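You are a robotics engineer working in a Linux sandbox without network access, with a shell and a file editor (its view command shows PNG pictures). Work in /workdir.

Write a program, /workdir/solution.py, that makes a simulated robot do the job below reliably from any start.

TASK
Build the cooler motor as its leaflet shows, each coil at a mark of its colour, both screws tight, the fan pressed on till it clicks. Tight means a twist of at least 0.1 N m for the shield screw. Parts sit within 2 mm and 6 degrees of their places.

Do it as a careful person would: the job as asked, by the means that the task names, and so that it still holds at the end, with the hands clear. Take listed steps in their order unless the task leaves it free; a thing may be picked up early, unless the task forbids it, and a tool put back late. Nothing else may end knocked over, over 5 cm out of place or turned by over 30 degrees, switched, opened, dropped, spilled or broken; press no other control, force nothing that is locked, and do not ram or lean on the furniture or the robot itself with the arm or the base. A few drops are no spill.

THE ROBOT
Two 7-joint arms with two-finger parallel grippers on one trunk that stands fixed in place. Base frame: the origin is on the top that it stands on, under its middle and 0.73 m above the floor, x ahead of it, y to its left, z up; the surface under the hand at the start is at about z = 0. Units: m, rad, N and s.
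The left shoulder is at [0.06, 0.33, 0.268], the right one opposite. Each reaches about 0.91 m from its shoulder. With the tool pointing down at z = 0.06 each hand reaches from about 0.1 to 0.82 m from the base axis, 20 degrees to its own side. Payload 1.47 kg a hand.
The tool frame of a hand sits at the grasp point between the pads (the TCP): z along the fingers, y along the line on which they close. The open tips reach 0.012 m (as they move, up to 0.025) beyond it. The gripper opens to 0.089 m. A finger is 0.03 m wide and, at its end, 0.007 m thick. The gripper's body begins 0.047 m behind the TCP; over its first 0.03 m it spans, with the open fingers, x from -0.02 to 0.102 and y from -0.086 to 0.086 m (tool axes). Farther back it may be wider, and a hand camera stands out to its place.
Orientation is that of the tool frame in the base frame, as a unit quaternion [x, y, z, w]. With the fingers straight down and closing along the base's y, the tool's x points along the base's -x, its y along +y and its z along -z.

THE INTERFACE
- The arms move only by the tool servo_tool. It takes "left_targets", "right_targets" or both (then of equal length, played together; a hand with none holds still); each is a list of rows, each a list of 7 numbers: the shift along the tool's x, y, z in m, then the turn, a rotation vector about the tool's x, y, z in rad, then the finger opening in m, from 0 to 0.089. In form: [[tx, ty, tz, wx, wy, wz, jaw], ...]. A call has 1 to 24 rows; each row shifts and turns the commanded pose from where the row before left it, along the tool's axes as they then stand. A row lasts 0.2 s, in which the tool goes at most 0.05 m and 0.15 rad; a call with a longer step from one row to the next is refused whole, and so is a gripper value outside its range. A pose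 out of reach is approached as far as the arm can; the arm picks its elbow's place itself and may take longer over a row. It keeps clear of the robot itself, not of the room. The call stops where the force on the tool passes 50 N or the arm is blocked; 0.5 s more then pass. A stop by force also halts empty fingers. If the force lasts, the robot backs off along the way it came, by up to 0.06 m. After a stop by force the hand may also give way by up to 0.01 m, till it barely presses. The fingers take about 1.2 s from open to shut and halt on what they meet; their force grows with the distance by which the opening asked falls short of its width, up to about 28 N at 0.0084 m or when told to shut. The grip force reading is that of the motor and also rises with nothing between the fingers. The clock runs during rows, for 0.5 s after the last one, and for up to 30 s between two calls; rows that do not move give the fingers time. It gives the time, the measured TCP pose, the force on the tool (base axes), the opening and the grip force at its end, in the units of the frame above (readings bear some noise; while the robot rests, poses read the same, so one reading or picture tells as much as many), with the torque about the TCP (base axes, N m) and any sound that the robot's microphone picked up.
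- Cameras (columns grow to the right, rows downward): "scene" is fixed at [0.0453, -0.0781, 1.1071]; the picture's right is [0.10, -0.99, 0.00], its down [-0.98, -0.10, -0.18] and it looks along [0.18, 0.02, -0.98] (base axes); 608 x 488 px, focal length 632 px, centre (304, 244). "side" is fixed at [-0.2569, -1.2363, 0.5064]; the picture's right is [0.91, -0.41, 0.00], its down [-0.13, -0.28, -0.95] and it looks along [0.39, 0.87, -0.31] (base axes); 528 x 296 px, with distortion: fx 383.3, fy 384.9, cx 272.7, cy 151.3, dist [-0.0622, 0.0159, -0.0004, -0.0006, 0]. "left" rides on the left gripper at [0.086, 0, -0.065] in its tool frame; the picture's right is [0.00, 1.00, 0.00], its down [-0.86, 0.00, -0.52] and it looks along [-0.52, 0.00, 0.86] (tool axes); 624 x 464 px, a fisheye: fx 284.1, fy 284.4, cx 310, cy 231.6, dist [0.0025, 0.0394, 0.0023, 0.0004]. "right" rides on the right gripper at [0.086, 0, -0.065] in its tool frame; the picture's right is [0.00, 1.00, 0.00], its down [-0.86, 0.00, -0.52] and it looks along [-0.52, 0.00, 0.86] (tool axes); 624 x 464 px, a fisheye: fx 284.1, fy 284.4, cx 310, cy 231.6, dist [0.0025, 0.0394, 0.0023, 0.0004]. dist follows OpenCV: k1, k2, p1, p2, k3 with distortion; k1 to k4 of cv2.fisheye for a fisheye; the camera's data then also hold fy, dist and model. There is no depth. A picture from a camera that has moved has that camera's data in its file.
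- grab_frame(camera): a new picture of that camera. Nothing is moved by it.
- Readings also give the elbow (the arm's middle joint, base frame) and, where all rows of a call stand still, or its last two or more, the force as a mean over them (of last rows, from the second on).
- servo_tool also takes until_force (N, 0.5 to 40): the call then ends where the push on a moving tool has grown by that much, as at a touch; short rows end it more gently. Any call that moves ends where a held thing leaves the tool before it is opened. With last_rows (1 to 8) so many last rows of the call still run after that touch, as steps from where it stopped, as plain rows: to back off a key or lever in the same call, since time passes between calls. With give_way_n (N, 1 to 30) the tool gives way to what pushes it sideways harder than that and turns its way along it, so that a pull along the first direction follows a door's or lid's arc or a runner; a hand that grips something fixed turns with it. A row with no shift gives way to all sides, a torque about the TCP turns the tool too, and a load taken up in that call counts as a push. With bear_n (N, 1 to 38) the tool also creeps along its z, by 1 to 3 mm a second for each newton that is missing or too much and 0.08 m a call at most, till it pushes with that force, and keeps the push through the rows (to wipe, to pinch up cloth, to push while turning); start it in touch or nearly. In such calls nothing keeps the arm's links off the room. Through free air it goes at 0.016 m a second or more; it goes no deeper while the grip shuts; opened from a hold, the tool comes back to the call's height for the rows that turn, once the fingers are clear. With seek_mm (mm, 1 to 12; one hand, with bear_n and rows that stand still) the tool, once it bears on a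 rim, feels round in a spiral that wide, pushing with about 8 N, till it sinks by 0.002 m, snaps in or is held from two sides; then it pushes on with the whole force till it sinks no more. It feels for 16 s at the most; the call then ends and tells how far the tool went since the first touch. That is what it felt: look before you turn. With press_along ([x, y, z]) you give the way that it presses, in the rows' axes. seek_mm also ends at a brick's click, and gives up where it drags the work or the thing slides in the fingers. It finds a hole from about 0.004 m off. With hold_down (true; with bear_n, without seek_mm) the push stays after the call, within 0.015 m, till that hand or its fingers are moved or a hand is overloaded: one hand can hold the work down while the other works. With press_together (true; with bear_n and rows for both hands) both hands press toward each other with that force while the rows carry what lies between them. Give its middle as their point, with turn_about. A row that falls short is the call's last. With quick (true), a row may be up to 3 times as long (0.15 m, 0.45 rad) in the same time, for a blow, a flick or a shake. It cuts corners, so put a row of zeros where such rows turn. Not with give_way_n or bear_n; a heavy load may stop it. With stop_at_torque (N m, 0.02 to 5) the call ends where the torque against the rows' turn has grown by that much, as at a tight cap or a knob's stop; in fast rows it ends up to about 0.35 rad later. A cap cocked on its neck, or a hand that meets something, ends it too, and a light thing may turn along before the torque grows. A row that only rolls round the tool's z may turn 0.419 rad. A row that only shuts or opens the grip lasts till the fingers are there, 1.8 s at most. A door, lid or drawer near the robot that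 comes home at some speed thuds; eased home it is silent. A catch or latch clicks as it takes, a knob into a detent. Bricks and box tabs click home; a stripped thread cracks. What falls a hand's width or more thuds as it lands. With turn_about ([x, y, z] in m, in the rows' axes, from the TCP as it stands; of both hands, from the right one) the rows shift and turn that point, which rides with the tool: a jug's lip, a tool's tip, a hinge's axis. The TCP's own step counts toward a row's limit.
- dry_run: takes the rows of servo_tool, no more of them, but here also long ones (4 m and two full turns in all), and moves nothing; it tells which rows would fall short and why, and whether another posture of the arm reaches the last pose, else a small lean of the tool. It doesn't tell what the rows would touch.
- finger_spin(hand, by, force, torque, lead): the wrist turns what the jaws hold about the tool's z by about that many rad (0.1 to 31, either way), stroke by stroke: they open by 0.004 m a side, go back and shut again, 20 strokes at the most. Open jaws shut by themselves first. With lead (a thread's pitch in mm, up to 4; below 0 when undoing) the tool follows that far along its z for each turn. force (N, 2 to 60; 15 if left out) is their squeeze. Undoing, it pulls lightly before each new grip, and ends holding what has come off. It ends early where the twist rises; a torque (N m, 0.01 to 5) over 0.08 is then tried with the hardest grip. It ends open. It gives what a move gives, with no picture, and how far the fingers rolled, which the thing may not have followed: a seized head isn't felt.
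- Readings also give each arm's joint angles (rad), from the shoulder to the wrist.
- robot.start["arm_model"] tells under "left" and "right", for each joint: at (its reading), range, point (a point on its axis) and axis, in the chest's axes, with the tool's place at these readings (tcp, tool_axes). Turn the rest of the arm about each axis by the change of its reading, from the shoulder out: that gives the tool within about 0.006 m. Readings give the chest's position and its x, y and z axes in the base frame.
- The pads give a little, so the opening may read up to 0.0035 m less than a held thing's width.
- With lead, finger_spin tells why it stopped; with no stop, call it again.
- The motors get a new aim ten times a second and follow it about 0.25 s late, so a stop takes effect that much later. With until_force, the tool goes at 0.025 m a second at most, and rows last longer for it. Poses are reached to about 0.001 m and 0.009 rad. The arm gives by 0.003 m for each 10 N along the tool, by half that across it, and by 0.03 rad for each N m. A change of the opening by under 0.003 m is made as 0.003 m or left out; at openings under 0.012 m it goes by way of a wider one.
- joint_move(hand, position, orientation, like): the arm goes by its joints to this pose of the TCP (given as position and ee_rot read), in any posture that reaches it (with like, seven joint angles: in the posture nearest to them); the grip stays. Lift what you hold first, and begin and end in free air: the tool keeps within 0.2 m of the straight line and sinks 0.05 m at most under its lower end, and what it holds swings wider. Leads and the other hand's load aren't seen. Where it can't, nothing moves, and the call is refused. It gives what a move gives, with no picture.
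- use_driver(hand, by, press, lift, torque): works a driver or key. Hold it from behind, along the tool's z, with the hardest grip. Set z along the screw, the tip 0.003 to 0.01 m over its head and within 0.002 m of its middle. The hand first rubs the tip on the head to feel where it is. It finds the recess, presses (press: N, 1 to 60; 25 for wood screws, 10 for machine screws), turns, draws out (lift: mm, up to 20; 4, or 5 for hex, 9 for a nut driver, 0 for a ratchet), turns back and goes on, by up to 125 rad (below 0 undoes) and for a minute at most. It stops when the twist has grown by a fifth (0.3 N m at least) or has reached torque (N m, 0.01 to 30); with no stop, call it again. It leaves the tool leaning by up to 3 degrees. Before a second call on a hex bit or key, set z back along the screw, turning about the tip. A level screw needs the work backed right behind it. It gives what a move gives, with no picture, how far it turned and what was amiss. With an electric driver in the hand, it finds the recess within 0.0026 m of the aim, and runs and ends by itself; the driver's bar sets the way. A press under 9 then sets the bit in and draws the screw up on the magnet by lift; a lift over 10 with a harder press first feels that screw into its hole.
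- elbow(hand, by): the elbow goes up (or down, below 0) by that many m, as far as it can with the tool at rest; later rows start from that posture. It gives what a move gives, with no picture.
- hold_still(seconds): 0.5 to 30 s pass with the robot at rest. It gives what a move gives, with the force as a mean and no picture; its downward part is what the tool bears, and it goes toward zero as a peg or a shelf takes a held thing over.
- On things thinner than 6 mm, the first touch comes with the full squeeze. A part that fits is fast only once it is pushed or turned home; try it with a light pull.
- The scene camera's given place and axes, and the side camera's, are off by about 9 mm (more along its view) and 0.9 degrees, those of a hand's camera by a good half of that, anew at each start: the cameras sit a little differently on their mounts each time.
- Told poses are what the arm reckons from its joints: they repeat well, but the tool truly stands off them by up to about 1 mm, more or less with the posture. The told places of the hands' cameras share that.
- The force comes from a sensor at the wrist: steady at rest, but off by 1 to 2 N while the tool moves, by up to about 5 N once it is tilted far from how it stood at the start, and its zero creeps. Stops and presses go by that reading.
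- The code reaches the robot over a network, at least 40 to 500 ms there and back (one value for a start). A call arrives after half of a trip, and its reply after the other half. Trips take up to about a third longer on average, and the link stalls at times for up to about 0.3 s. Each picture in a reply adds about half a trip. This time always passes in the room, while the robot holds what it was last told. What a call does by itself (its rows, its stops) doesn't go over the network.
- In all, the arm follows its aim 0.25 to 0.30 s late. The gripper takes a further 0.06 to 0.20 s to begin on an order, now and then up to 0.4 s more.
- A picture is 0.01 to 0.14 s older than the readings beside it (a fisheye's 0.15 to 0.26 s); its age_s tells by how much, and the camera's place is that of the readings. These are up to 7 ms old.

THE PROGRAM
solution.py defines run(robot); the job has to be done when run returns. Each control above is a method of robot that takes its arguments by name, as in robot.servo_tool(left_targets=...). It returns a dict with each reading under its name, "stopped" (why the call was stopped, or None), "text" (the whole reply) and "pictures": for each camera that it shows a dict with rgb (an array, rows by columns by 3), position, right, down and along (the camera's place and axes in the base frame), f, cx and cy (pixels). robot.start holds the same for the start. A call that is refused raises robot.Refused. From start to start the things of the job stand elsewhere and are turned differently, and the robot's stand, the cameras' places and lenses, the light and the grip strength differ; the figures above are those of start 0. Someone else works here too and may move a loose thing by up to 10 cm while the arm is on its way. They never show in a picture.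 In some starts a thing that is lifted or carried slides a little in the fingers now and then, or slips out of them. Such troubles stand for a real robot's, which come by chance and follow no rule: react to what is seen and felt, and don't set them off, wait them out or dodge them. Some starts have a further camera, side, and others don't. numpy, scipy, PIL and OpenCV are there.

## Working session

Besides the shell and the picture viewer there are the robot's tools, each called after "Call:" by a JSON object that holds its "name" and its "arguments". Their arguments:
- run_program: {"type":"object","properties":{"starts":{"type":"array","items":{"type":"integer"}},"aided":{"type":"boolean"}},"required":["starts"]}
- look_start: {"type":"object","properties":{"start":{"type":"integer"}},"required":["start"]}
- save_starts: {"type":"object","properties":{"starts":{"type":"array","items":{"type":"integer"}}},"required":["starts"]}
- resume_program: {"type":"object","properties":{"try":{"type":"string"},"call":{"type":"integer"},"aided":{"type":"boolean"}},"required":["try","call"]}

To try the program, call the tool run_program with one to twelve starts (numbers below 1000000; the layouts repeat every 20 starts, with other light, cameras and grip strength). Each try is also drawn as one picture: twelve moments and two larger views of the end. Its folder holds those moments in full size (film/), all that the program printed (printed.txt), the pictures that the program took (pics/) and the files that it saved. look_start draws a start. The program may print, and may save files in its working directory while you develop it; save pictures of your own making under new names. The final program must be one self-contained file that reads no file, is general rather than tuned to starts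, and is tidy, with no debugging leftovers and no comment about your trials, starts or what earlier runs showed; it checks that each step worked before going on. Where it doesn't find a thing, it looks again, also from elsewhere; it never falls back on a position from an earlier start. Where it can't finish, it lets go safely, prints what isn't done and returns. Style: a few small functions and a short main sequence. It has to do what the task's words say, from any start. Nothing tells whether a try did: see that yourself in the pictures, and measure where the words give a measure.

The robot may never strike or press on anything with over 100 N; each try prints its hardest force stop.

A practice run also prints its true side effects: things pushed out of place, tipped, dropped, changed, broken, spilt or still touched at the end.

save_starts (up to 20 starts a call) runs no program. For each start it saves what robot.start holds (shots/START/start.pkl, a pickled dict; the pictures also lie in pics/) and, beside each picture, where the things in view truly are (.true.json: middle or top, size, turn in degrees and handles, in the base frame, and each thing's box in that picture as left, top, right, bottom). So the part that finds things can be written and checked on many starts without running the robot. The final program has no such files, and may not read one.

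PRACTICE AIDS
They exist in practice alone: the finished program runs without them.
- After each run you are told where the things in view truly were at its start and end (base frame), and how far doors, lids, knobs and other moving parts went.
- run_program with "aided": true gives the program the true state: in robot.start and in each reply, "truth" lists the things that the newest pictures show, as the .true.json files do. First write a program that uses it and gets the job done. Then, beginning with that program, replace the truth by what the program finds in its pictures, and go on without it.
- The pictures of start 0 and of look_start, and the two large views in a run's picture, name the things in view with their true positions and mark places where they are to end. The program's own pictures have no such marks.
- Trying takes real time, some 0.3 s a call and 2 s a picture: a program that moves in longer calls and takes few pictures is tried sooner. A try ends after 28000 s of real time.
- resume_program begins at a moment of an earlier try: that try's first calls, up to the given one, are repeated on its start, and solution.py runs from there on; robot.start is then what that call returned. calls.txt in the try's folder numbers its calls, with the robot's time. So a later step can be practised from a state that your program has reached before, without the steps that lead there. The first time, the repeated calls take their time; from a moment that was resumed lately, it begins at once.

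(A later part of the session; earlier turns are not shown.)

View /workdir/v/a.jpg

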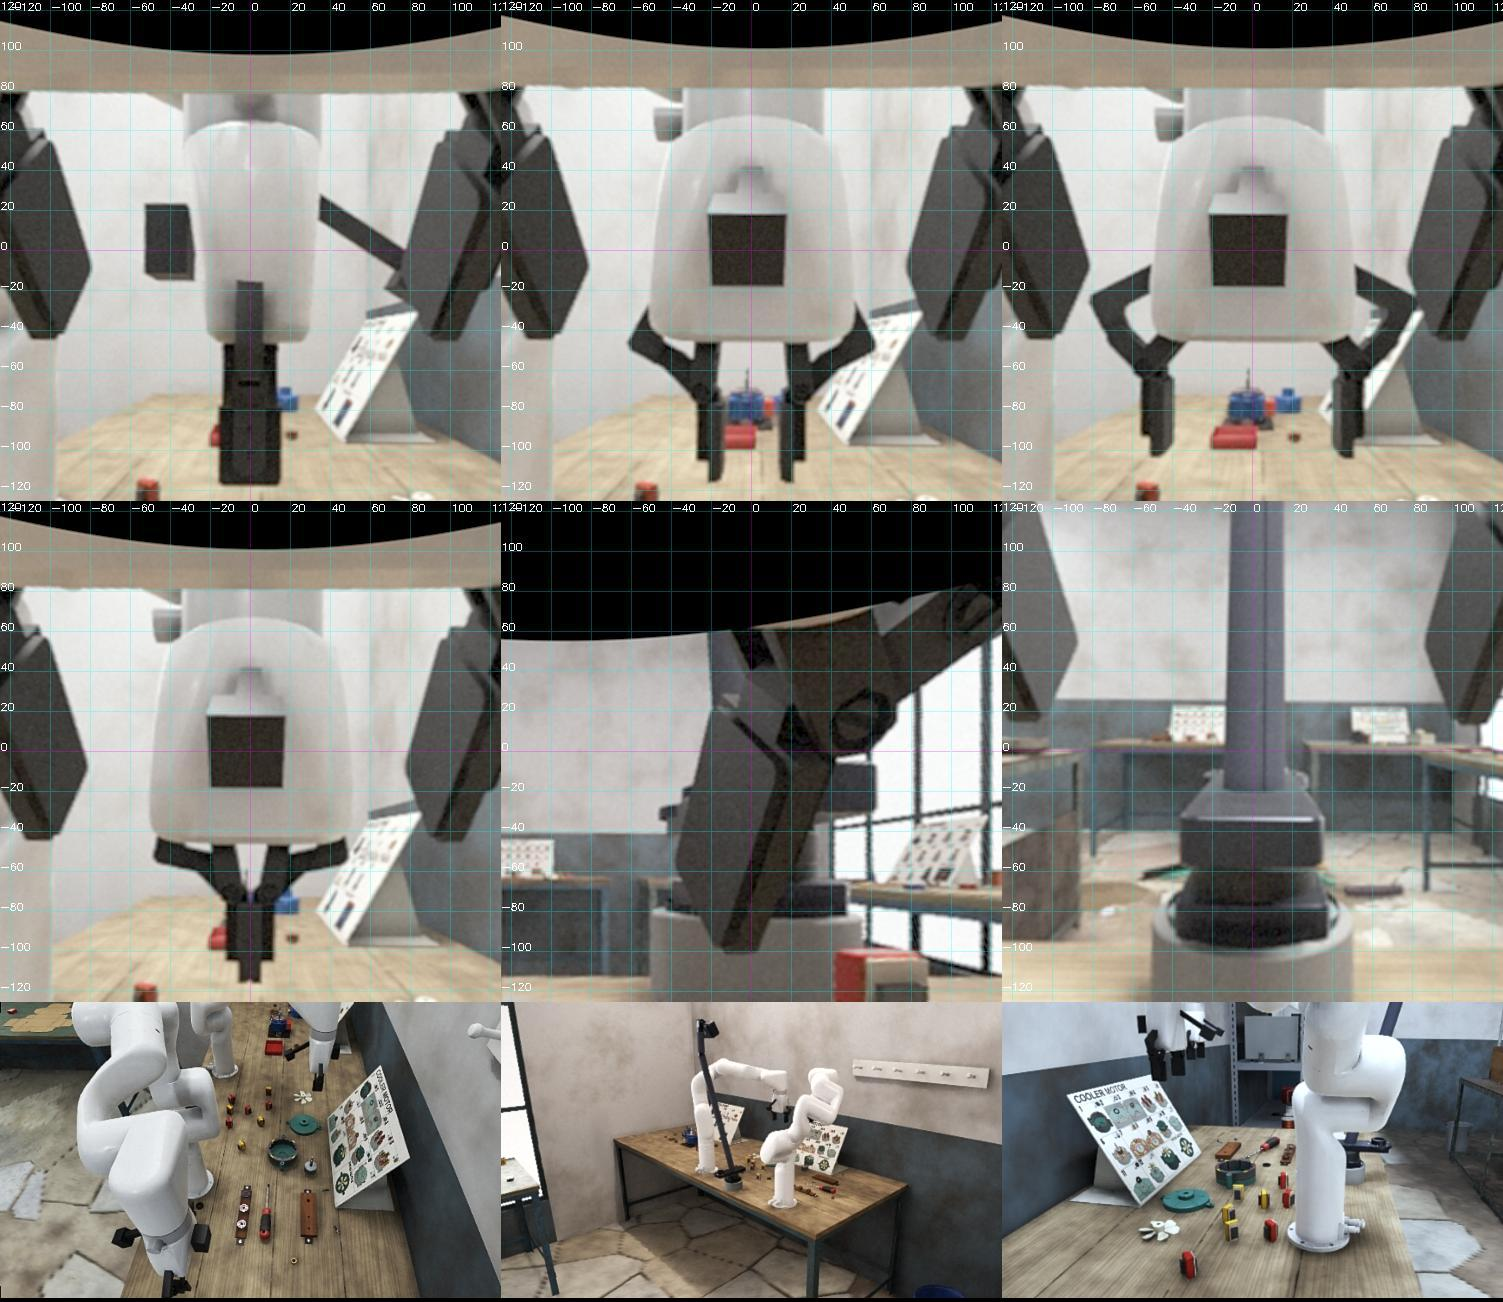

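```bash
cd /workdir; ls; cat xlib.py
```

```text
cam.py
e1.py
e2.py
e3.py
e4.py
e5.py
e6.py
e7.py
e8.py
e9.py
mont.py
pics
pm.py
runs
shots
solution.py
start0
t1.py
t2.py
t3.py
t4.py
t5.py
t6.py
t7.py
t8.py
tl.py
v
xlib.py
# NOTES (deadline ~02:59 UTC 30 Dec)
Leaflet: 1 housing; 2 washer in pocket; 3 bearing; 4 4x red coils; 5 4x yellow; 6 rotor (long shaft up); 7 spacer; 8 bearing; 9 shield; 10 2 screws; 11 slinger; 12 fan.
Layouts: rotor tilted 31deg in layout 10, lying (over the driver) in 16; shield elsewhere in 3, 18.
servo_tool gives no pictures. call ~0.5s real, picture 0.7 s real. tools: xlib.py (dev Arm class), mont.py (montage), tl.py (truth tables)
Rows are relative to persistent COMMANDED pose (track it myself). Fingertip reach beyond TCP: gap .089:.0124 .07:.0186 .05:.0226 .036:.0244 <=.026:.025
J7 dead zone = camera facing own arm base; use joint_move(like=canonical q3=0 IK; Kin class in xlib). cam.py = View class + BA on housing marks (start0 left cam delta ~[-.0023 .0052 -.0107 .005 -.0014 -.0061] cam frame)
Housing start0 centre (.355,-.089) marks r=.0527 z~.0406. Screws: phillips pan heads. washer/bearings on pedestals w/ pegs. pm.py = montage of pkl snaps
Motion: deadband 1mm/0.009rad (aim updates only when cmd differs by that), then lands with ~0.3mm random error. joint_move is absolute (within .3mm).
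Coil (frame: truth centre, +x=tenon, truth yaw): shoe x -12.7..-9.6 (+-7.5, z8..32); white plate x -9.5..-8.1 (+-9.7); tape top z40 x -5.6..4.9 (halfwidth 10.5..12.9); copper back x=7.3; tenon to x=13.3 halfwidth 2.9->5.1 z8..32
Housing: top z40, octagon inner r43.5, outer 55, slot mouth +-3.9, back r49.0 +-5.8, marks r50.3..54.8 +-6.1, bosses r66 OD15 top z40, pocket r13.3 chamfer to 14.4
WORKED (aided): washer: tips z13, grip, touch floor (z10) over pocket, open -> seats at z5..7. coil: radial grip tips z33 offset -1mm (gap reads .0165), TCP at r=.0341, lower to TCP z .075, open to .024 -> falls to z10..50 (centre r=.035).
Housing is LOOSE (slides at ~9N). Canonical posture can't reach r<~0.2 from own base (q4 limit), max r~0.72.
import numpy as np, cv2, pickle, time
from scipy.spatial.transform import Rotation as Rot
np.set_printoptions(precision=4, suppress=True, linewidth=160)
DOWN = Rot.from_quat([0,1,0,0])
def down(yaw=0., pitch=0., roll=0.):
    """yaw about base z; pitch about tool y (deg), roll about tool x"""
    return Rot.from_euler('z', yaw, degrees=True)*DOWN*Rot.from_euler('y', pitch, degrees=True)*Rot.from_euler('x', roll, degrees=True)
def reach(g): return float(np.interp(g,[0,.016,.026,.036,.05,.07,.089],[.0248,.0251,.025,.0244,.0226,.0186,.0124]))
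class Arm:
    def __init__(s, robot, side):
        s.r=robot; s.side=side; s.take(robot.start); s.jaw=min(0.089,s.gap) if s.gf<8 else 0.; s.sync()
    def sync(s): s.cp=s.p.copy(); s.cR=s.R
    def take(s, rep):
        s.rep=rep; h=s.side
        s.p=np.array(rep[h+'_position']); s.R=Rot.from_quat(rep[h+'_ee_rot']); s.gap=rep[h+'_finger_gap']
        s.F=np.array(rep[h+'_ft_force']); s.M=np.array(rep[h+'_moment']); s.q=np.array(rep[h+'_joint angles']); s.gf=rep[h+'_finger_force']
        ex=[l for l in rep['text'].split('\n') if not l.startswith(('t:','left_','right_','chest','left joints','right joints')) and 'changed by as much as was asked' not in l and 'mean' not in l]
        if ex: print('   >>',rep['t'],ex)
        return rep
    def rows(s, rows, **kw):
        p0=s.cp.copy()
        rep=s.take(s.r.servo_tool(**{s.side+'_targets':[[float(x) for x in r] for r in rows]}, **kw))
        for r in rows: s.cp=s.cp+s.cR.apply(r[:3]); s.cR=s.cR*Rot.from_rotvec(r[3:6])
        if rep['stopped'] and 'until_force' in kw and 'on the row' in rep['stopped']:
            d=s.cp-p0; d/=np.linalg.norm(d); s.cp=p0+d*((s.p-p0)@d)
        elif rep['stopped'] or 'bear_n' in kw or 'give_way_n' in kw: s.sync()
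        return rep
    def plan(s, p, R, jaw, step=0.045, astep=0.14):
        d=np.array(p)-s.cp; w=(s.cR.inv()*R).as_rotvec()
        n=max(1,int(np.ceil(max(np.linalg.norm(d)/step, np.linalg.norm(w)/astep))))
        rows=[]; Rc=s.cR
        for i in range(n):
            rows.append([*Rc.inv().apply(d/n), *(w/n), jaw]); Rc=Rc*Rot.from_rotvec(w/n)
        return rows
    def go(s, p=None, R=None, jaw=None, step=0.045, astep=0.14, **kw):
        if jaw is not None: s.jaw=jaw
        p=s.cp if p is None else p; R=s.cR if R is None else R
        rows=s.plan(p,R,s.jaw,step,astep)
        for i in range(0,len(rows),24):
            rep=s.rows(rows[i:i+24], **kw)
            if rep['stopped']: break
        s.err=s.p-np.array(p); s.aerr=(R.inv()*s.R).as_rotvec()
        return rep
    def z(s,z,**kw): return s.go([*s.cp[:2],z],**kw)
    def grip(s, jaw, n=1):
        s.jaw=jaw; return s.rows([[0,0,0,0,0,0,jaw]]*n)
    def still(s,n=3,**kw): return s.rows([[0,0,0,0,0,0,s.jaw]]*n,**kw)
    def say(s, tag=''):
        print(tag, s.side[0],'t',s.rep['t'],'p',s.p*1000,'F',s.F,'M',s.M,'gap',s.gap,'gf',s.gf,'STOP' if s.rep['stopped'] else '')
    def snap(s, name, cam=None):
        cam=cam or s.side
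        rep=s.r.grab_frame(camera=cam); pic=rep['pictures'][cam]
        pic=dict(pic); pic['tcp']=s.p; pic['rot']=s.R.as_quat(); pic['gap']=s.gap; pic['truth']=rep.get('truth'); pic['q']=s.q
        pickle.dump(pic, open(name+'.pkl','wb'))
        return pic
    def true(s,i,show=True):
        t=s.rep['truth'][i]
        if show: print('   TRUE',t['name'],t['centre'],t['yaw'],t['tilt'],t['foot_top_z'])
        return np.array(t['centre']),t['yaw']
CAM=np.array([0.086,0,-0.065])
def view(A, target, yaw, pitch, elev, dist, name, lift=None):
    """camera at dist from target, seen under elevation elev, from azimuth yaw"""
    R=down(yaw,pitch); e=np.radians(elev); y=np.radians(yaw)
    c=np.array(target)+dist*np.array([-np.cos(e)*np.cos(y),-np.cos(e)*np.sin(y),np.sin(e)])
    p=c-R.apply(CAM)
    if lift:
        A.go([*A.p[:2],max(lift,A.p[2])]); A.go([*p[:2],max(lift,p[2])],R)
    A.go(p,R)
    if A.rep['stopped'] or np.linalg.norm(A.err)>0.004: A.say(name); print(A.err)
    return A.snap(name)
class Kin:
    def __init__(s, start, side):
        m=start['arm_model'][side]; o=np.array(start['chest position'])
        s.at=np.array(m['at']); s.rng=np.array(m['range']); s.pt=np.array(m['point'])+o; s.ax=np.array(m['axis']); s.ax/=np.linalg.norm(s.ax,axis=1)[:,None]
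        s.tcp=np.array(m['tcp'])+o; s.Rt=Rot.from_matrix(np.array(m['tool_axes']).T).as_matrix(); s.sg=s.ax[0,2]
    def fk(s,q):
        Rs=Rot.from_rotvec(s.ax*(np.array(q)-s.at)[:,None]).as_matrix()
        R=np.eye(3); t=np.zeros(3); P=[]; A=[]
        for i in range(7):
            P.append(R@s.pt[i]+t); A.append(R@s.ax[i]); t=t+R@(s.pt[i]-Rs[i]@s.pt[i]); R=R@Rs[i]
        return R@s.tcp+t, R@s.Rt, np.array(P), np.array(A)
    def ik(s,p,R,q=None,q3=0.):
        R=R.as_matrix()
        if q is None:
            w=np.array(p)-0.25*R[:,2]-s.pt[0]; az=np.arctan2(w[1],w[0])
            q=np.array([az*s.sg,0.2,q3,1.4,0,1.2,0.])
            _,Rc,_,A=s.fk(q); q[6]=np.arctan2(np.cross(Rc[:,0],R[:,0])@A[6],Rc[:,0]@R[:,0])
        q=np.array(q,float); free=[0,1,3,4,5,6]
        for _ in range(60):
            pc,Rc,P,A=s.fk(q); e=np.r_[p-pc,0.3*Rot.from_matrix(R@Rc.T).as_rotvec()]
            if np.linalg.norm(e)<1e-4: break
            J=np.r_[np.cross(A,pc-P).T,0.3*A.T][:,free]
            d=J.T@np.linalg.solve(J@J.T+1e-4*np.eye(6),e); q[free]+=d/max(1,np.abs(d).max()/0.5)
        q[[0,4,6]]=(q[[0,4,6]]+np.pi)%(2*np.pi)-np.pi
        return q,np.linalg.norm(e)
def jump(A,p,R,like=None):
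    K=Kin(MODEL,A.side)
    if like is None: like,e=K.ik(np.array(p),R)
    try:
        A.take(A.r.joint_move(hand=A.side,position=[float(x) for x in p],orientation=[float(x) for x in R.as_quat()],like=[float(x) for x in np.clip(like,K.rng[:,0],K.rng[:,1])]))
    except A.r.Refused as e:
        print('REFUSED',e); return False
    A.err=A.p-p; A.like=like; A.cp=np.array(p,float); A.cR=R
    return True

def jview(A, target, yaw, pitch, elev, dist, name, lift=0.14):
    R=down(yaw,pitch); e=np.radians(elev); y=np.radians(yaw)
    c=np.array(target)+dist*np.array([-np.cos(e)*np.cos(y),-np.cos(e)*np.sin(y),np.sin(e)])
    p=c-R.apply(CAM)
    if A.p[2]<lift-0.01: A.go([*A.p[:2],lift])
    if not jump(A,np.array([*p[:2],max(lift,p[2])]),R): return
    A.go(p,R)
    print(name,'like',A.like,'q',A.q,A.err,A.rep['stopped'],A.rep['t'])
    A.take(A.r.hold_still(seconds=0.5))
    return A.snap(name)
def things(rep,name): return [t for t in rep['truth'] if name in t['name']]
MODEL={'arm_model': {'left': {'at': [0.59935, 0.25831, 0.16528, 1.72177, -0.04538, 1.16571, -2.3644], 'range': [[-3.05433, 3.05433], [-2.02458, 2.05949], [-3.05433, 3.05433], [-0.05236, 3.15905], [-3.05433, 3.05433], [-1.65806, 3.10669], [-3.05433, 3.05433]], 'point': [[0.06, 0.33, 0.0], [0.06, 0.33, 0.0], [0.1218, 0.2878, 0.2833], [0.1583, 0.2524, 0.2701], [0.4069, 0.0128, 0.2061], [0.4069, 0.0128, 0.2061], [0.461, -0.0405, 0.1091]], 'axis': [[0.0, 0.0, -1.0], [0.5641, 0.8257, 0.0], [-0.2109, 0.1441, -0.9668], [0.6878, 0.7247, -0.042], [-0.655, 0.6445, 0.3945], [0.7012, 0.7129, -0.0004], [0.0007, -0.0001, 1.0]], 'slides': [False, False, False, False, False, False, False], 'tcp': [0.4609, -0.0405, -0.0407], 'tool_axes': [[-1.0, -0.0001, 0.0007], [-0.0001, 1.0, 0.0001], [-0.0007, 0.0001, -1.0]]}, 'right': {'at':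 [-1.19276, -0.4098, 0.62849, 2.16386, 0.244, 1.32279, 2.47592], 'range': [[-3.05433, 3.05433], [-2.02458, 2.05949], [-3.05433, 3.05433], [-0.05236, 3.15905], [-3.05433, 3.05433], [-1.65806, 3.10669], [-3.05433, 3.05433]], 'point': [[0.06, -0.33, 0.0], [0.06, -0.33, 0.0], [0.0169, -0.2215, 0.2688], [0.06, -0.2463, 0.2857], [0.3472, -0.4481, 0.2746], [0.3472, -0.4481, 0.2746], [0.407, -0.495, 0.1776]], 'axis': [[0.0, 0.0, 1.0], [0.9294, 0.3691, 0.0], [-0.1471, 0.3703, 0.9172], [0.5527, 0.7997, -0.2343], [0.7624, -0.5988, -0.2453], [0.6176, 0.7865, -0.0001], [0.0001, -0.0002, -1.0]], 'slides': [False, False, False, False, False, False, False], 'tcp': [0.407, -0.495, 0.0278], 'tool_axes': [[-1.0, 0.0, -0.0001], [0.0, 1.0, -0.0002], [0.0001, -0.0002, -1.0]]}}, 'chest position': [0.0, 0.0002, 0.2681]}
def natural(A,p):
    b=np.array([0.06,0.33 if A.side=='left' else -0.33]); return np.degrees(np.arctan2(p[1]-b[1],p[0]-b[0]))+180
def wrapd(a): return (a+180)%360-180
def apick(A,i,yaw,tipz,opening,width,off=0.):
    c,y=A.true(i)
    for k in range(3):
        p=c+off*np.array([np.cos(np.radians(y)),np.sin(np.radians(y)),0]); Y=yaw(y) if callable(yaw) else yaw
        jump(A,np.array([*p[:2],tipz+0.08]),down(Y)); A.grip(opening)
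        A.snap(f'pre{i}'); A.still(1)
        c2,y=A.true(i,False)
        if np.linalg.norm(c2-c)<0.001: break
        c=c2; print('MOVED')
    A.z(tipz+reach(width),step=0.015); A.say('at'); A.snap(f'at{i}'); A.grip(0.); A.say('gripped'); A.z(0.13,step=0.02); A.say('lifted'); A.snap(f'held{i}'); A.still(1); A.true(i)
def best_like(A,p,R):
    K=Kin(MODEL,A.side); best=None
    for q3 in (0,0.5,-0.5,1.0,-1.0):
        q,e=K.ik(np.array(p),R,q3=q3)
        if e>1e-3: continue
        m=np.minimum(q-K.rng[:,0],K.rng[:,1]-q)
        if m.min()<0.03: continue
        c=abs(q3)+0.3*abs(q[4])+np.sum(np.maximum(0,0.35-m))*3
        if best is None or c<best[0]: best=(c,q)
    return None if best is None else best[1]
def hop(A,p,R):
    q=best_like(A,p,R)
    if q is None: print('no IK',p); return False
    return jump(A,np.array(p),R,q)
def axes(x,z):
    z=np.array(z,float); z/=np.linalg.norm(z); x=np.array(x,float); x-=z*(x@z); x/=np.linalg.norm(x)
    return Rot.from_matrix(np.array([x,np.cross(z,x),z]).T)
def hdir(a): return np.array([np.cos(np.radians(a)),np.sin(np.radians(a)),0])
UP=np.array([0,0,1.])
```

```bash
cd /workdir; cat cam.py; cat e6.py; cat e8.py
```

```text
import numpy as np, cv2, pickle
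from scipy.spatial.transform import Rotation as Rot
from scipy.optimize import least_squares
np.set_printoptions(precision=4, suppress=True, linewidth=160)
class View:
    def __init__(s,pic,d=np.zeros(6)):
        if isinstance(pic,str): pic=pickle.load(open(pic,'rb'))
        s.pic=pic; s.rgb=pic['rgb']; s.R0=np.array([pic['right'],pic['down'],pic['along']]).T
        u,_,vt=np.linalg.svd(s.R0); s.R0=u@vt; s.p0=np.array(pic['position']); s.set(d)
    def set(s,d):
        s.p=s.p0+s.R0@d[:3]; s.R=s.R0@Rot.from_rotvec(d[3:6]).as_matrix(); s.k=1+(d[6] if len(d)>6 else 0); return s
    def proj(s,X):
        c=(np.asarray(X)-s.p)@s.R; pic=s.pic
        if pic.get('model')=='fisheye':
            r=np.hypot(c[...,0],c[...,1])+1e-12; t=np.arctan2(r,c[...,2]); k=pic['dist']; t2=t*t
            g=s.k*t*(1+t2*(k[0]+t2*(k[1]+t2*(k[2]+t2*k[3]))))/r
        else: g=1/c[...,2]
        return np.stack([pic['cx']+pic['f']*g*c[...,0],pic['cy']+pic.get('fy',pic['f'])*g*c[...,1]],-1)
    def ray(s,uv):
        uv=np.asarray(uv,float); pic=s.pic
        x=(uv[...,0]-pic['cx'])/pic['f']/s.k; y=(uv[...,1]-pic['cy'])/pic.get('fy',pic['f'])/s.k
        if pic.get('model')=='fisheye':
            r=np.hypot(x,y)+1e-12; k=pic['dist']; T=np.linspace(0,1.6,2000); t2=T*T
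            t=np.interp(r,T*(1+t2*(k[0]+t2*(k[1]+t2*(k[2]+t2*k[3])))),T)
            d=np.stack([np.sin(t)*x/r,np.sin(t)*y/r,np.cos(t)],-1)
        else:
            d=np.stack([x,y,np.ones_like(x)],-1); d/=np.linalg.norm(d,axis=-1,keepdims=True)
        return d@s.R.T
    def at(s,uv,z):
        d=s.ray(uv); return s.p+d*((z-s.p[2])/d[...,2])[...,None]
    def plane(s,c,ex,ey,half,res,interp=cv2.INTER_CUBIC):
        """picture of the plane through c; columns along ex, rows along -ey"""
        hx,hy=(half,half) if np.isscalar(half) else half
        a=np.arange(-hx,hx+res/2,res); b=np.arange(-hy,hy+res/2,res)
        X=np.array(c)+a[None,:,None]*np.array(ex)-b[:,None,None]*np.array(ey)
        uv=s.proj(X).astype(np.float32)
        return cv2.remap(s.rgb,uv[...,0],uv[...,1],interp)
    def ortho(s,c,half,res): return s.plane(c,[1,0,0],[0,1,0],half,res)
def grid(im,res,step=0.005,gain=1.):
    im=np.clip(255*(im/255.)**(1/gain),0,255).astype(np.uint8); h,w=im.shape[:2]; cx,cy=(w-1)/2,(h-1)/2; o=im.copy()
    for i in range(-60,61):
        x=int(round(cx+i*step/res)); y=int(round(cy-i*step/res))
        col=(0,255,255) if i else (255,0,255)
        if 0<=x<w: cv2.line(o,(x,0),(x,h),col,1); cv2.putText(im,f'{i*step*1000:.0f}',(x+1,10),0,0.35,(255,255,255)); cv2.putText(o,f'{i*step*1000:.0f}',(x+1,10),0,0.35,(255,255,255))
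        if 0<=y<h: cv2.line(o,(0,y),(w,y),col,1); cv2.putText(im,f'{i*step*1000:.0f}',(0,y-1),0,0.35,(255,255,255)); cv2.putText(o,f'{i*step*1000:.0f}',(0,y-1),0,0.35,(255,255,255))
    return cv2.addWeighted(im,0.72,o,0.28,0)
def tri(views,uvs):
    A=np.zeros((3,3)); b=np.zeros(3)
    for v,uv in zip(views,uvs):
        d=v.ray(uv); P=np.eye(3)-np.outer(d,d); A+=P; b+=P@v.p
    X=np.linalg.solve(A,b); return X,[np.round(v.proj(X)-uv,1) for v,uv in zip(views,uvs)]
def marks(v):
    im=v.rgb.astype(np.float32); r,g,b=im[...,0],im[...,1],im[...,2]
    out=[]
    for name,m in (('r',(r>2.0*g)&(r>70)&(b>0.6*g)),('y',(r>2.0*b)&(g>1.8*b)&(g>0.7*r)&(r>100))):
        n,lab,st,ce=cv2.connectedComponentsWithStats(m.astype(np.uint8))
        for i in range(1,n):
            x,y,w,h,a=st[i]
            if 15<a<1500 and x>2 and y>2 and x+w<622 and y+h<462: out.append((name,ce[i],a))
    return out
def ba(views,H,fitf=False,verbose=True):
    def pts(x): 
        a=x[3]+np.arange(8)*np.pi/4; return np.stack([x[0]+x[4]*np.cos(a),x[1]+x[4]*np.sin(a),np.full(8,x[2])],1)
    x=np.r_[H,0,0.053,np.zeros(7 if fitf else 6)]; det=[marks(v) for v in views]
    for tol in (0.016,0.004,0.0015):
        obs=[]
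        for i,v in enumerate(views):
            v.set(x[5:]); P=pts(x)
            for nme,uv,a in det[i]:
                d=v.ray(uv); e=np.linalg.norm(np.cross(P-v.p,d),axis=1); k=e.argmin()
                if e[k]<tol: obs.append((i,k,uv))
        def res(x):
            P=pts(x); pr=[v.set(x[5:]).proj(P) for v in views]
            return np.concatenate([pr[i][k]-uv for i,k,uv in obs]+[x[5:8]/0.05,x[8:11]/0.1])
        s=least_squares(res,x,loss='soft_l1',f_scale=0.4,x_scale=0.001); x=s.x
    r=res(x)[:-6].reshape(-1,2)
    if verbose:
        print('x',x,'n',len(obs),'rms',np.sqrt((r**2).mean()),'sd',np.sqrt(np.diag(np.linalg.inv(s.jac.T@s.jac)))*0.3*1000)
        for i in range(len(views)):
            m=[j for j,o in enumerate(obs) if o[0]==i]
            if m: print(i,len(m),r[m].mean(0),r[m].std(0))
    return x
def put(A,i,H,yaw,z0,z1,force=4,seek=None,opening=0.034,tag=''):
    jump(A,np.array([*H,max(0.13,z0+0.01)]),down(yaw)); A.z(z0); A.snap(f'over{i}'); A.say('over')
    A.z(z1,step=0.002,until_force=force); A.say('touch'); A.snap(f'touch{i}'); A.still(1); A.true(i)
    if seek and A.p[2]>seek:
        A.still(3,bear_n=10,seek_mm=3); A.say('seek'); A.snap(f'seek{i}'); A.still(1); A.true(i)
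    A.grip(opening); A.z(0.14); A.snap(f'in{i}'); A.still(1); A.true(i)
def run(robot):
    L=Arm(robot,'left'); R=Arm(robot,'right')
    H=np.array([0.355,0.0103])
    jump(R,np.array([0.3,-0.45,0.25]),down(180))
    for k,(yaw,pitch,el) in enumerate(((0,0,90),(0,0,55),(90,0,90),(90,0,55),(180,0,55),(180,-25,30))):
        jview(L,[*H,0.04],yaw,pitch,el,0.11 if pitch==0 else 0.13,f'h{k}')
    jview(L,[0.168,-0.107,0.042],190,-35,15,0.12,'o0')
    L.z(0.15)
    apick(L,0,100,0.013,0.036,0.026); put(L,0,H,100,0.045,0.025,3)
    apick(L,1,100,0.018,0.036,0.026); put(L,1,H,100,0.048,0.025,4,0.0375)
    for i,a in ((2,90),(4,0),(6,180),(8,-90),(3,45),(5,135),(7,-45),(9,-135)):
        c,y=L.true(i,False); A=L
        if np.hypot(c[0]-0.06,c[1]-0.33)<0.21: print('skip',i); continue
        sg=min((90,-90),key=lambda s:max(abs(wrapd(y+s-natural(A,c))),abs(wrapd(a+s-natural(A,H)))))
        apick(A,i,lambda y:y+sg,0.033,0.03,0.017,-0.001)
        u=np.array([np.cos(np.radians(a)),np.sin(np.radians(a))])
        put(A,i,H+0.0341*u,a+sg,0.102,0.077,4,0.08,0.024)
    apick(L,10,100,0.070,0.03,0.008); L.z(0.16); put(L,10,H,100,0.15,0.09,4,0.106,0.02)
    jview(L,[*H,0.06],180,-35,15,0.13,'o1',0.16); L.z(0.16)
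    apick(L,11,100,0.002,0.026,0.016); put(L,11,H,100,0.125,0.07,4,0.09,0.024)
    apick(L,12,100,0.017,0.036,0.026); put(L,12,H,100,0.125,0.07,4,0.095,0.034)
    jview(L,[*H,0.06],180,-35,15,0.13,'o2',0.16); L.z(0.16)
    apick(L,13,lambda y:y+180,0.021,0.05,0.036); L.z(0.15); put(L,13,H,90,0.145,0.07,6,0.092,0.046)
    jview(L,[*H,0.06],180,-35,15,0.13,'o3',0.16)
    jview(L,[H[0],H[1]-0.066,0.048],180,-25,50,0.08,'o4',0.16); L.z(0.16)
def screw(A,c,ang,lug,out,tag):
    a=hdir(ang); head=np.array([*c,0.0053])+0.0098*a; ph=np.radians(50)
    R=axes(UP,-(np.cos(ph)*UP+np.sin(ph)*a)); g=np.array([-0.0116,0,0.0221])
    p=head-R.apply(g)+[0,0,0.0002]
    hop(A,p+[0,0,0.09],R); A.grip(0.022); A.z(p[2]+0.012); A.snap('sp'+tag); A.z(p[2]-0.004,step=0.002,until_force=3); A.say('table'); print(p); A.z(A.cp[2]+0.001); A.grip(0); A.say('grip'); A.snap('sg'+tag)
    A.z(0.11,step=0.02); A.say('lift'); A.snap('sh'+tag)
    ph=np.radians(31); R=axes(hdir(out),-(np.cos(ph)*UP+np.sin(ph)*hdir(out)))
    p=np.array([*lug,0.078])-R.apply(g)
    hop(A,p+[0,0,0.04],R); A.go(p,R); A.say('over'); A.snap('so'+tag); A.still(1); A.true(15)
    A.z(p[2]-0.025,step=0.0015,until_force=3); A.say('touch'); print('head z',(A.p+A.R.apply(g))[2]); A.true(15); A.snap('st'+tag)
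    if (A.p+A.R.apply(g))[2]>0.068:
        A.still(3,bear_n=5,seek_mm=4,press_along=[float(x) for x in A.R.inv().apply(-UP)]); A.say('seek'); print('head z',(A.p+A.R.apply(g))[2]); A.true(15); A.snap('ss'+tag)
    A.grip(0.02); A.true(15); A.z(0.13); A.snap('si'+tag)
def run(robot):
    L=Arm(robot,'left'); R=Arm(robot,'right')
    H=np.array([0.355,0.0103])
    hop(L,[0.3,0.35,0.25],down(180))
    screw(R,[0.4975,-0.2025],-27,H+[-0.001,-0.066],-90,'1')
    screw(R,[0.385,-0.1620],47,H+[-0.001,0.066],90,'2')
    butt=np.array([0.3295,-0.362,0.018]); tip=np.array([0.316,-0.169,0.018]); a=(tip-butt)/np.linalg.norm(tip-butt)
    Rg=axes(a,-UP); p=butt+0.072*a; p[2]=0.028
    hop(R,p+[0,0,0.1],Rg); R.grip(0.05); R.z(0.028,step=0.02); R.grip(0); R.say('driver'); R.snap('dg'); R.z(0.16); R.say('lift'); R.snap('dh')
    M=np.array([0.33,-0.05,0.26]); s=np.sqrt(.5)
    Rg=axes([0,-s,-s],[0,s,-s]); hop(R,M,Rg); R.say('offer')
    ax=Rg.apply([1,0,0]); b=M+Rg.apply([-0.072,0,0.010])
    Rt=axes([1,0,0],ax); pt=b+0.018*ax
    L.grip(0.055); hop(L,pt-0.08*ax,Rt); L.snap('t0'); L.go(pt,Rt,step=0.01); L.snap('t1'); R.snap('t2'); L.grip(0); L.say('taken'); R.take(L.rep); R.say('giver'); R.grip(0.05); R.go(M-Rg.apply([0,0,0.08])); L.take(R.rep); L.say('held'); L.snap('t3')
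    hop(L,[0.30,-0.02,0.30],down(180)); L.snap('t4')
    for k,y in enumerate((90,150)):
        jview(R,[0.30,-0.02,0.13],y,-45,0,0.16,f'tip{k}')
    hop(R,[0.3,-0.4,0.2],down(180))
```

```bash
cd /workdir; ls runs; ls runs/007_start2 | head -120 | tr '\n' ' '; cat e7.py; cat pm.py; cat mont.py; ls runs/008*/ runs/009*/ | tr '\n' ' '
```

```text
002_start0
003_start0
004_start0
005_start0
006_start0
007_start2
008_start2
009_start2
010_start2
at0.pkl at1.pkl at10.pkl at11.pkl at12.pkl at13.pkl at2.pkl at3.pkl at4.pkl at5.pkl at6.pkl at7.pkl at9.pkl calls.txt film film.png h0.pkl h1.pkl h2.pkl h3.pkl h4.pkl h5.pkl held0.pkl held1.pkl held10.pkl held11.pkl held12.pkl held13.pkl held2.pkl held3.pkl held4.pkl held5.pkl held6.pkl held7.pkl held9.pkl in0.pkl in1.pkl in10.pkl in11.pkl in12.pkl in13.pkl in2.pkl in3.pkl in4.pkl in5.pkl in6.pkl in7.pkl in9.pkl o0.pkl o1.pkl o2.pkl o3.pkl o4.pkl over0.pkl over1.pkl over10.pkl over11.pkl over12.pkl over13.pkl over2.pkl over3.pkl over4.pkl over5.pkl over6.pkl over7.pkl over9.pkl pics pre0.pkl pre1.pkl pre10.pkl pre11.pkl pre12.pkl pre13.pkl pre2.pkl pre3.pkl pre4.pkl pre5.pkl pre6.pkl pre7.pkl pre9.pkl printed.txt seek11.pkl solution.py touch0.pkl touch1.pkl touch10.pkl touch11.pkl touch12.pkl touch13.pkl touch2.pkl touch3.pkl touch4.pkl touch5.pkl touch6.pkl touch7.pkl touch9.pkl def survey(A,sg):
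    for k,(x,y) in enumerate(((0.28,0.60),(0.46,0.46),(0.33,0.33),(0.45,0.16),(0.24,0.12))):
        if jump(A,np.array([x,sg*y,0.26]),down(180,15)): A.snap(f'{A.side[0]}s{k}')
    jump(A,np.array([0.30,sg*0.45,0.22]),down(180))
def calib(A,H):
    n=natural(A,H)
    for k,(yaw,pitch,el,dist) in enumerate(((0,0,65,0.2),(0,0,65,0.125),(135,0,65,0.125),(67,0,75,0.15),(-67,0,60,0.125),(-135,0,65,0.125),(0,20,85,0.14),(0,-20,40,0.14))):
        R=down(n+yaw,pitch); e=np.radians(el); y=np.radians(n+yaw)
        c=np.array([*H,0.042])+dist*np.array([-np.cos(e)*np.cos(y),-np.cos(e)*np.sin(y),np.sin(e)])
        p=c-R.apply(CAM); p[2]=max(p[2],0.125)
        if jump(A,p,R): A.snap(f'{A.side[0]}c{k}')
    jump(A,np.array([0.30,0.45 if A.side=='left' else -0.45,0.22]),down(180))
def above(A,c,name,h=0.2):
    Y=natural(A,c); R=down(Y); y=np.radians(Y)
    p=np.array([c[0]-0.04*np.cos(y),c[1]-0.04*np.sin(y),h])-R.apply(CAM)
    if jump(A,p,R): A.snap(name)
def run(robot):
    L=Arm(robot,'left'); R=Arm(robot,'right')
    W,_=L.true(0); H=W[:2]+[0.115,0.182]
    jump(R,np.array([0.30,-0.45,0.28]),down(180)); survey(L,1); survey(R,-1)
    calib(L,H); calib(R,H)
    above(R,W+[0.12,-0.16,0],'drv'); above(R,W+[0.14,-0.2,0],'drv2',0.16); above(R,L.true(15)[0],'scr',0.15); above(R,W+[0.17,0.03,0],'scr2',0.15)
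    jump(R,np.array([0.30,-0.45,0.28]),down(180))
    above(L,W+[0.163,0.557,0],'fan')
import sys,pickle,argparse
import numpy as np, cv2
from mont import mont
a=argparse.ArgumentParser(); a.add_argument('dir'); a.add_argument('names',nargs='+'); a.add_argument('-c',type=int,default=3); a.add_argument('-s',type=float,default=1); a.add_argument('--crop'); a.add_argument('-o',default='v/a.jpg')
a=a.parse_args()
mont([pickle.load(open(f'{a.dir}/{n}.pkl','rb'))['rgb'] for n in a.names],a.o,a.c,a.s,True,tuple(map(int,a.crop.split(','))) if a.crop else None)
import sys
from PIL import Image, ImageDraw
def mont(files,out,cols=3,scale=1.0,rot=False,crop=None):
    ims=[]
    for f in files:
        im=Image.open(f).convert('RGB') if isinstance(f,str) else Image.fromarray(f)
        if crop: im=im.crop(crop)
        if rot: im=im.rotate(180)
        if scale!=1: im=im.resize((int(im.width*scale),int(im.height*scale)),Image.LANCZOS)
        if isinstance(f,str): ImageDraw.Draw(im).text((2,2),f.split('/')[-1],fill=(255,255,0))
        ims.append(im)
    w=max(i.width for i in ims); h=max(i.height for i in ims)
    rows=(len(ims)+cols-1)//cols
    W=Image.new('RGB',(w*min(cols,len(ims)),h*rows))
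    for k,im in enumerate(ims): W.paste(im,((k%cols)*w,(k//cols)*h))
    W.save(out)
if __name__=='__main__':
    import argparse
    a=argparse.ArgumentParser(); a.add_argument('out'); a.add_argument('files',nargs='+'); a.add_argument('-c',type=int,default=3); a.add_argument('-s',type=float,default=1); a.add_argument('-r',action='store_true'); a.add_argument('--crop')
    a=a.parse_args(); mont(a.files,a.out,a.c,a.s,a.r,tuple(map(int,a.crop.split(','))) if a.crop else None)
runs/008_start2/: calls.txt drv.pkl drv2.pkl fan.pkl film film.png lc0.pkl lc1.pkl lc2.pkl lc3.pkl lc4.pkl lc5.pkl lc6.pkl lc7.pkl ls0.pkl ls1.pkl ls2.pkl ls3.pkl ls4.pkl pics printed.txt rc0.pkl rc1.pkl rc2.pkl rc3.pkl rc4.pkl rc5.pkl rc6.pkl rc7.pkl rs0.pkl rs1.pkl rs2.pkl rs3.pkl rs4.pkl scr.pkl scr2.pkl solution.py  runs/009_start2/: calls.txt dg.pkl dh.pkl film film.png pics printed.txt sg1.pkl sg2.pkl sh1.pkl sh2.pkl si1.pkl si2.pkl so1.pkl so2.pkl solution.py sp1.pkl sp2.pkl st1.pkl st2.pkl t0.pkl t1.pkl t2.pkl t3.pkl t4.pkl tip0.pkl tip1.pkl 
```

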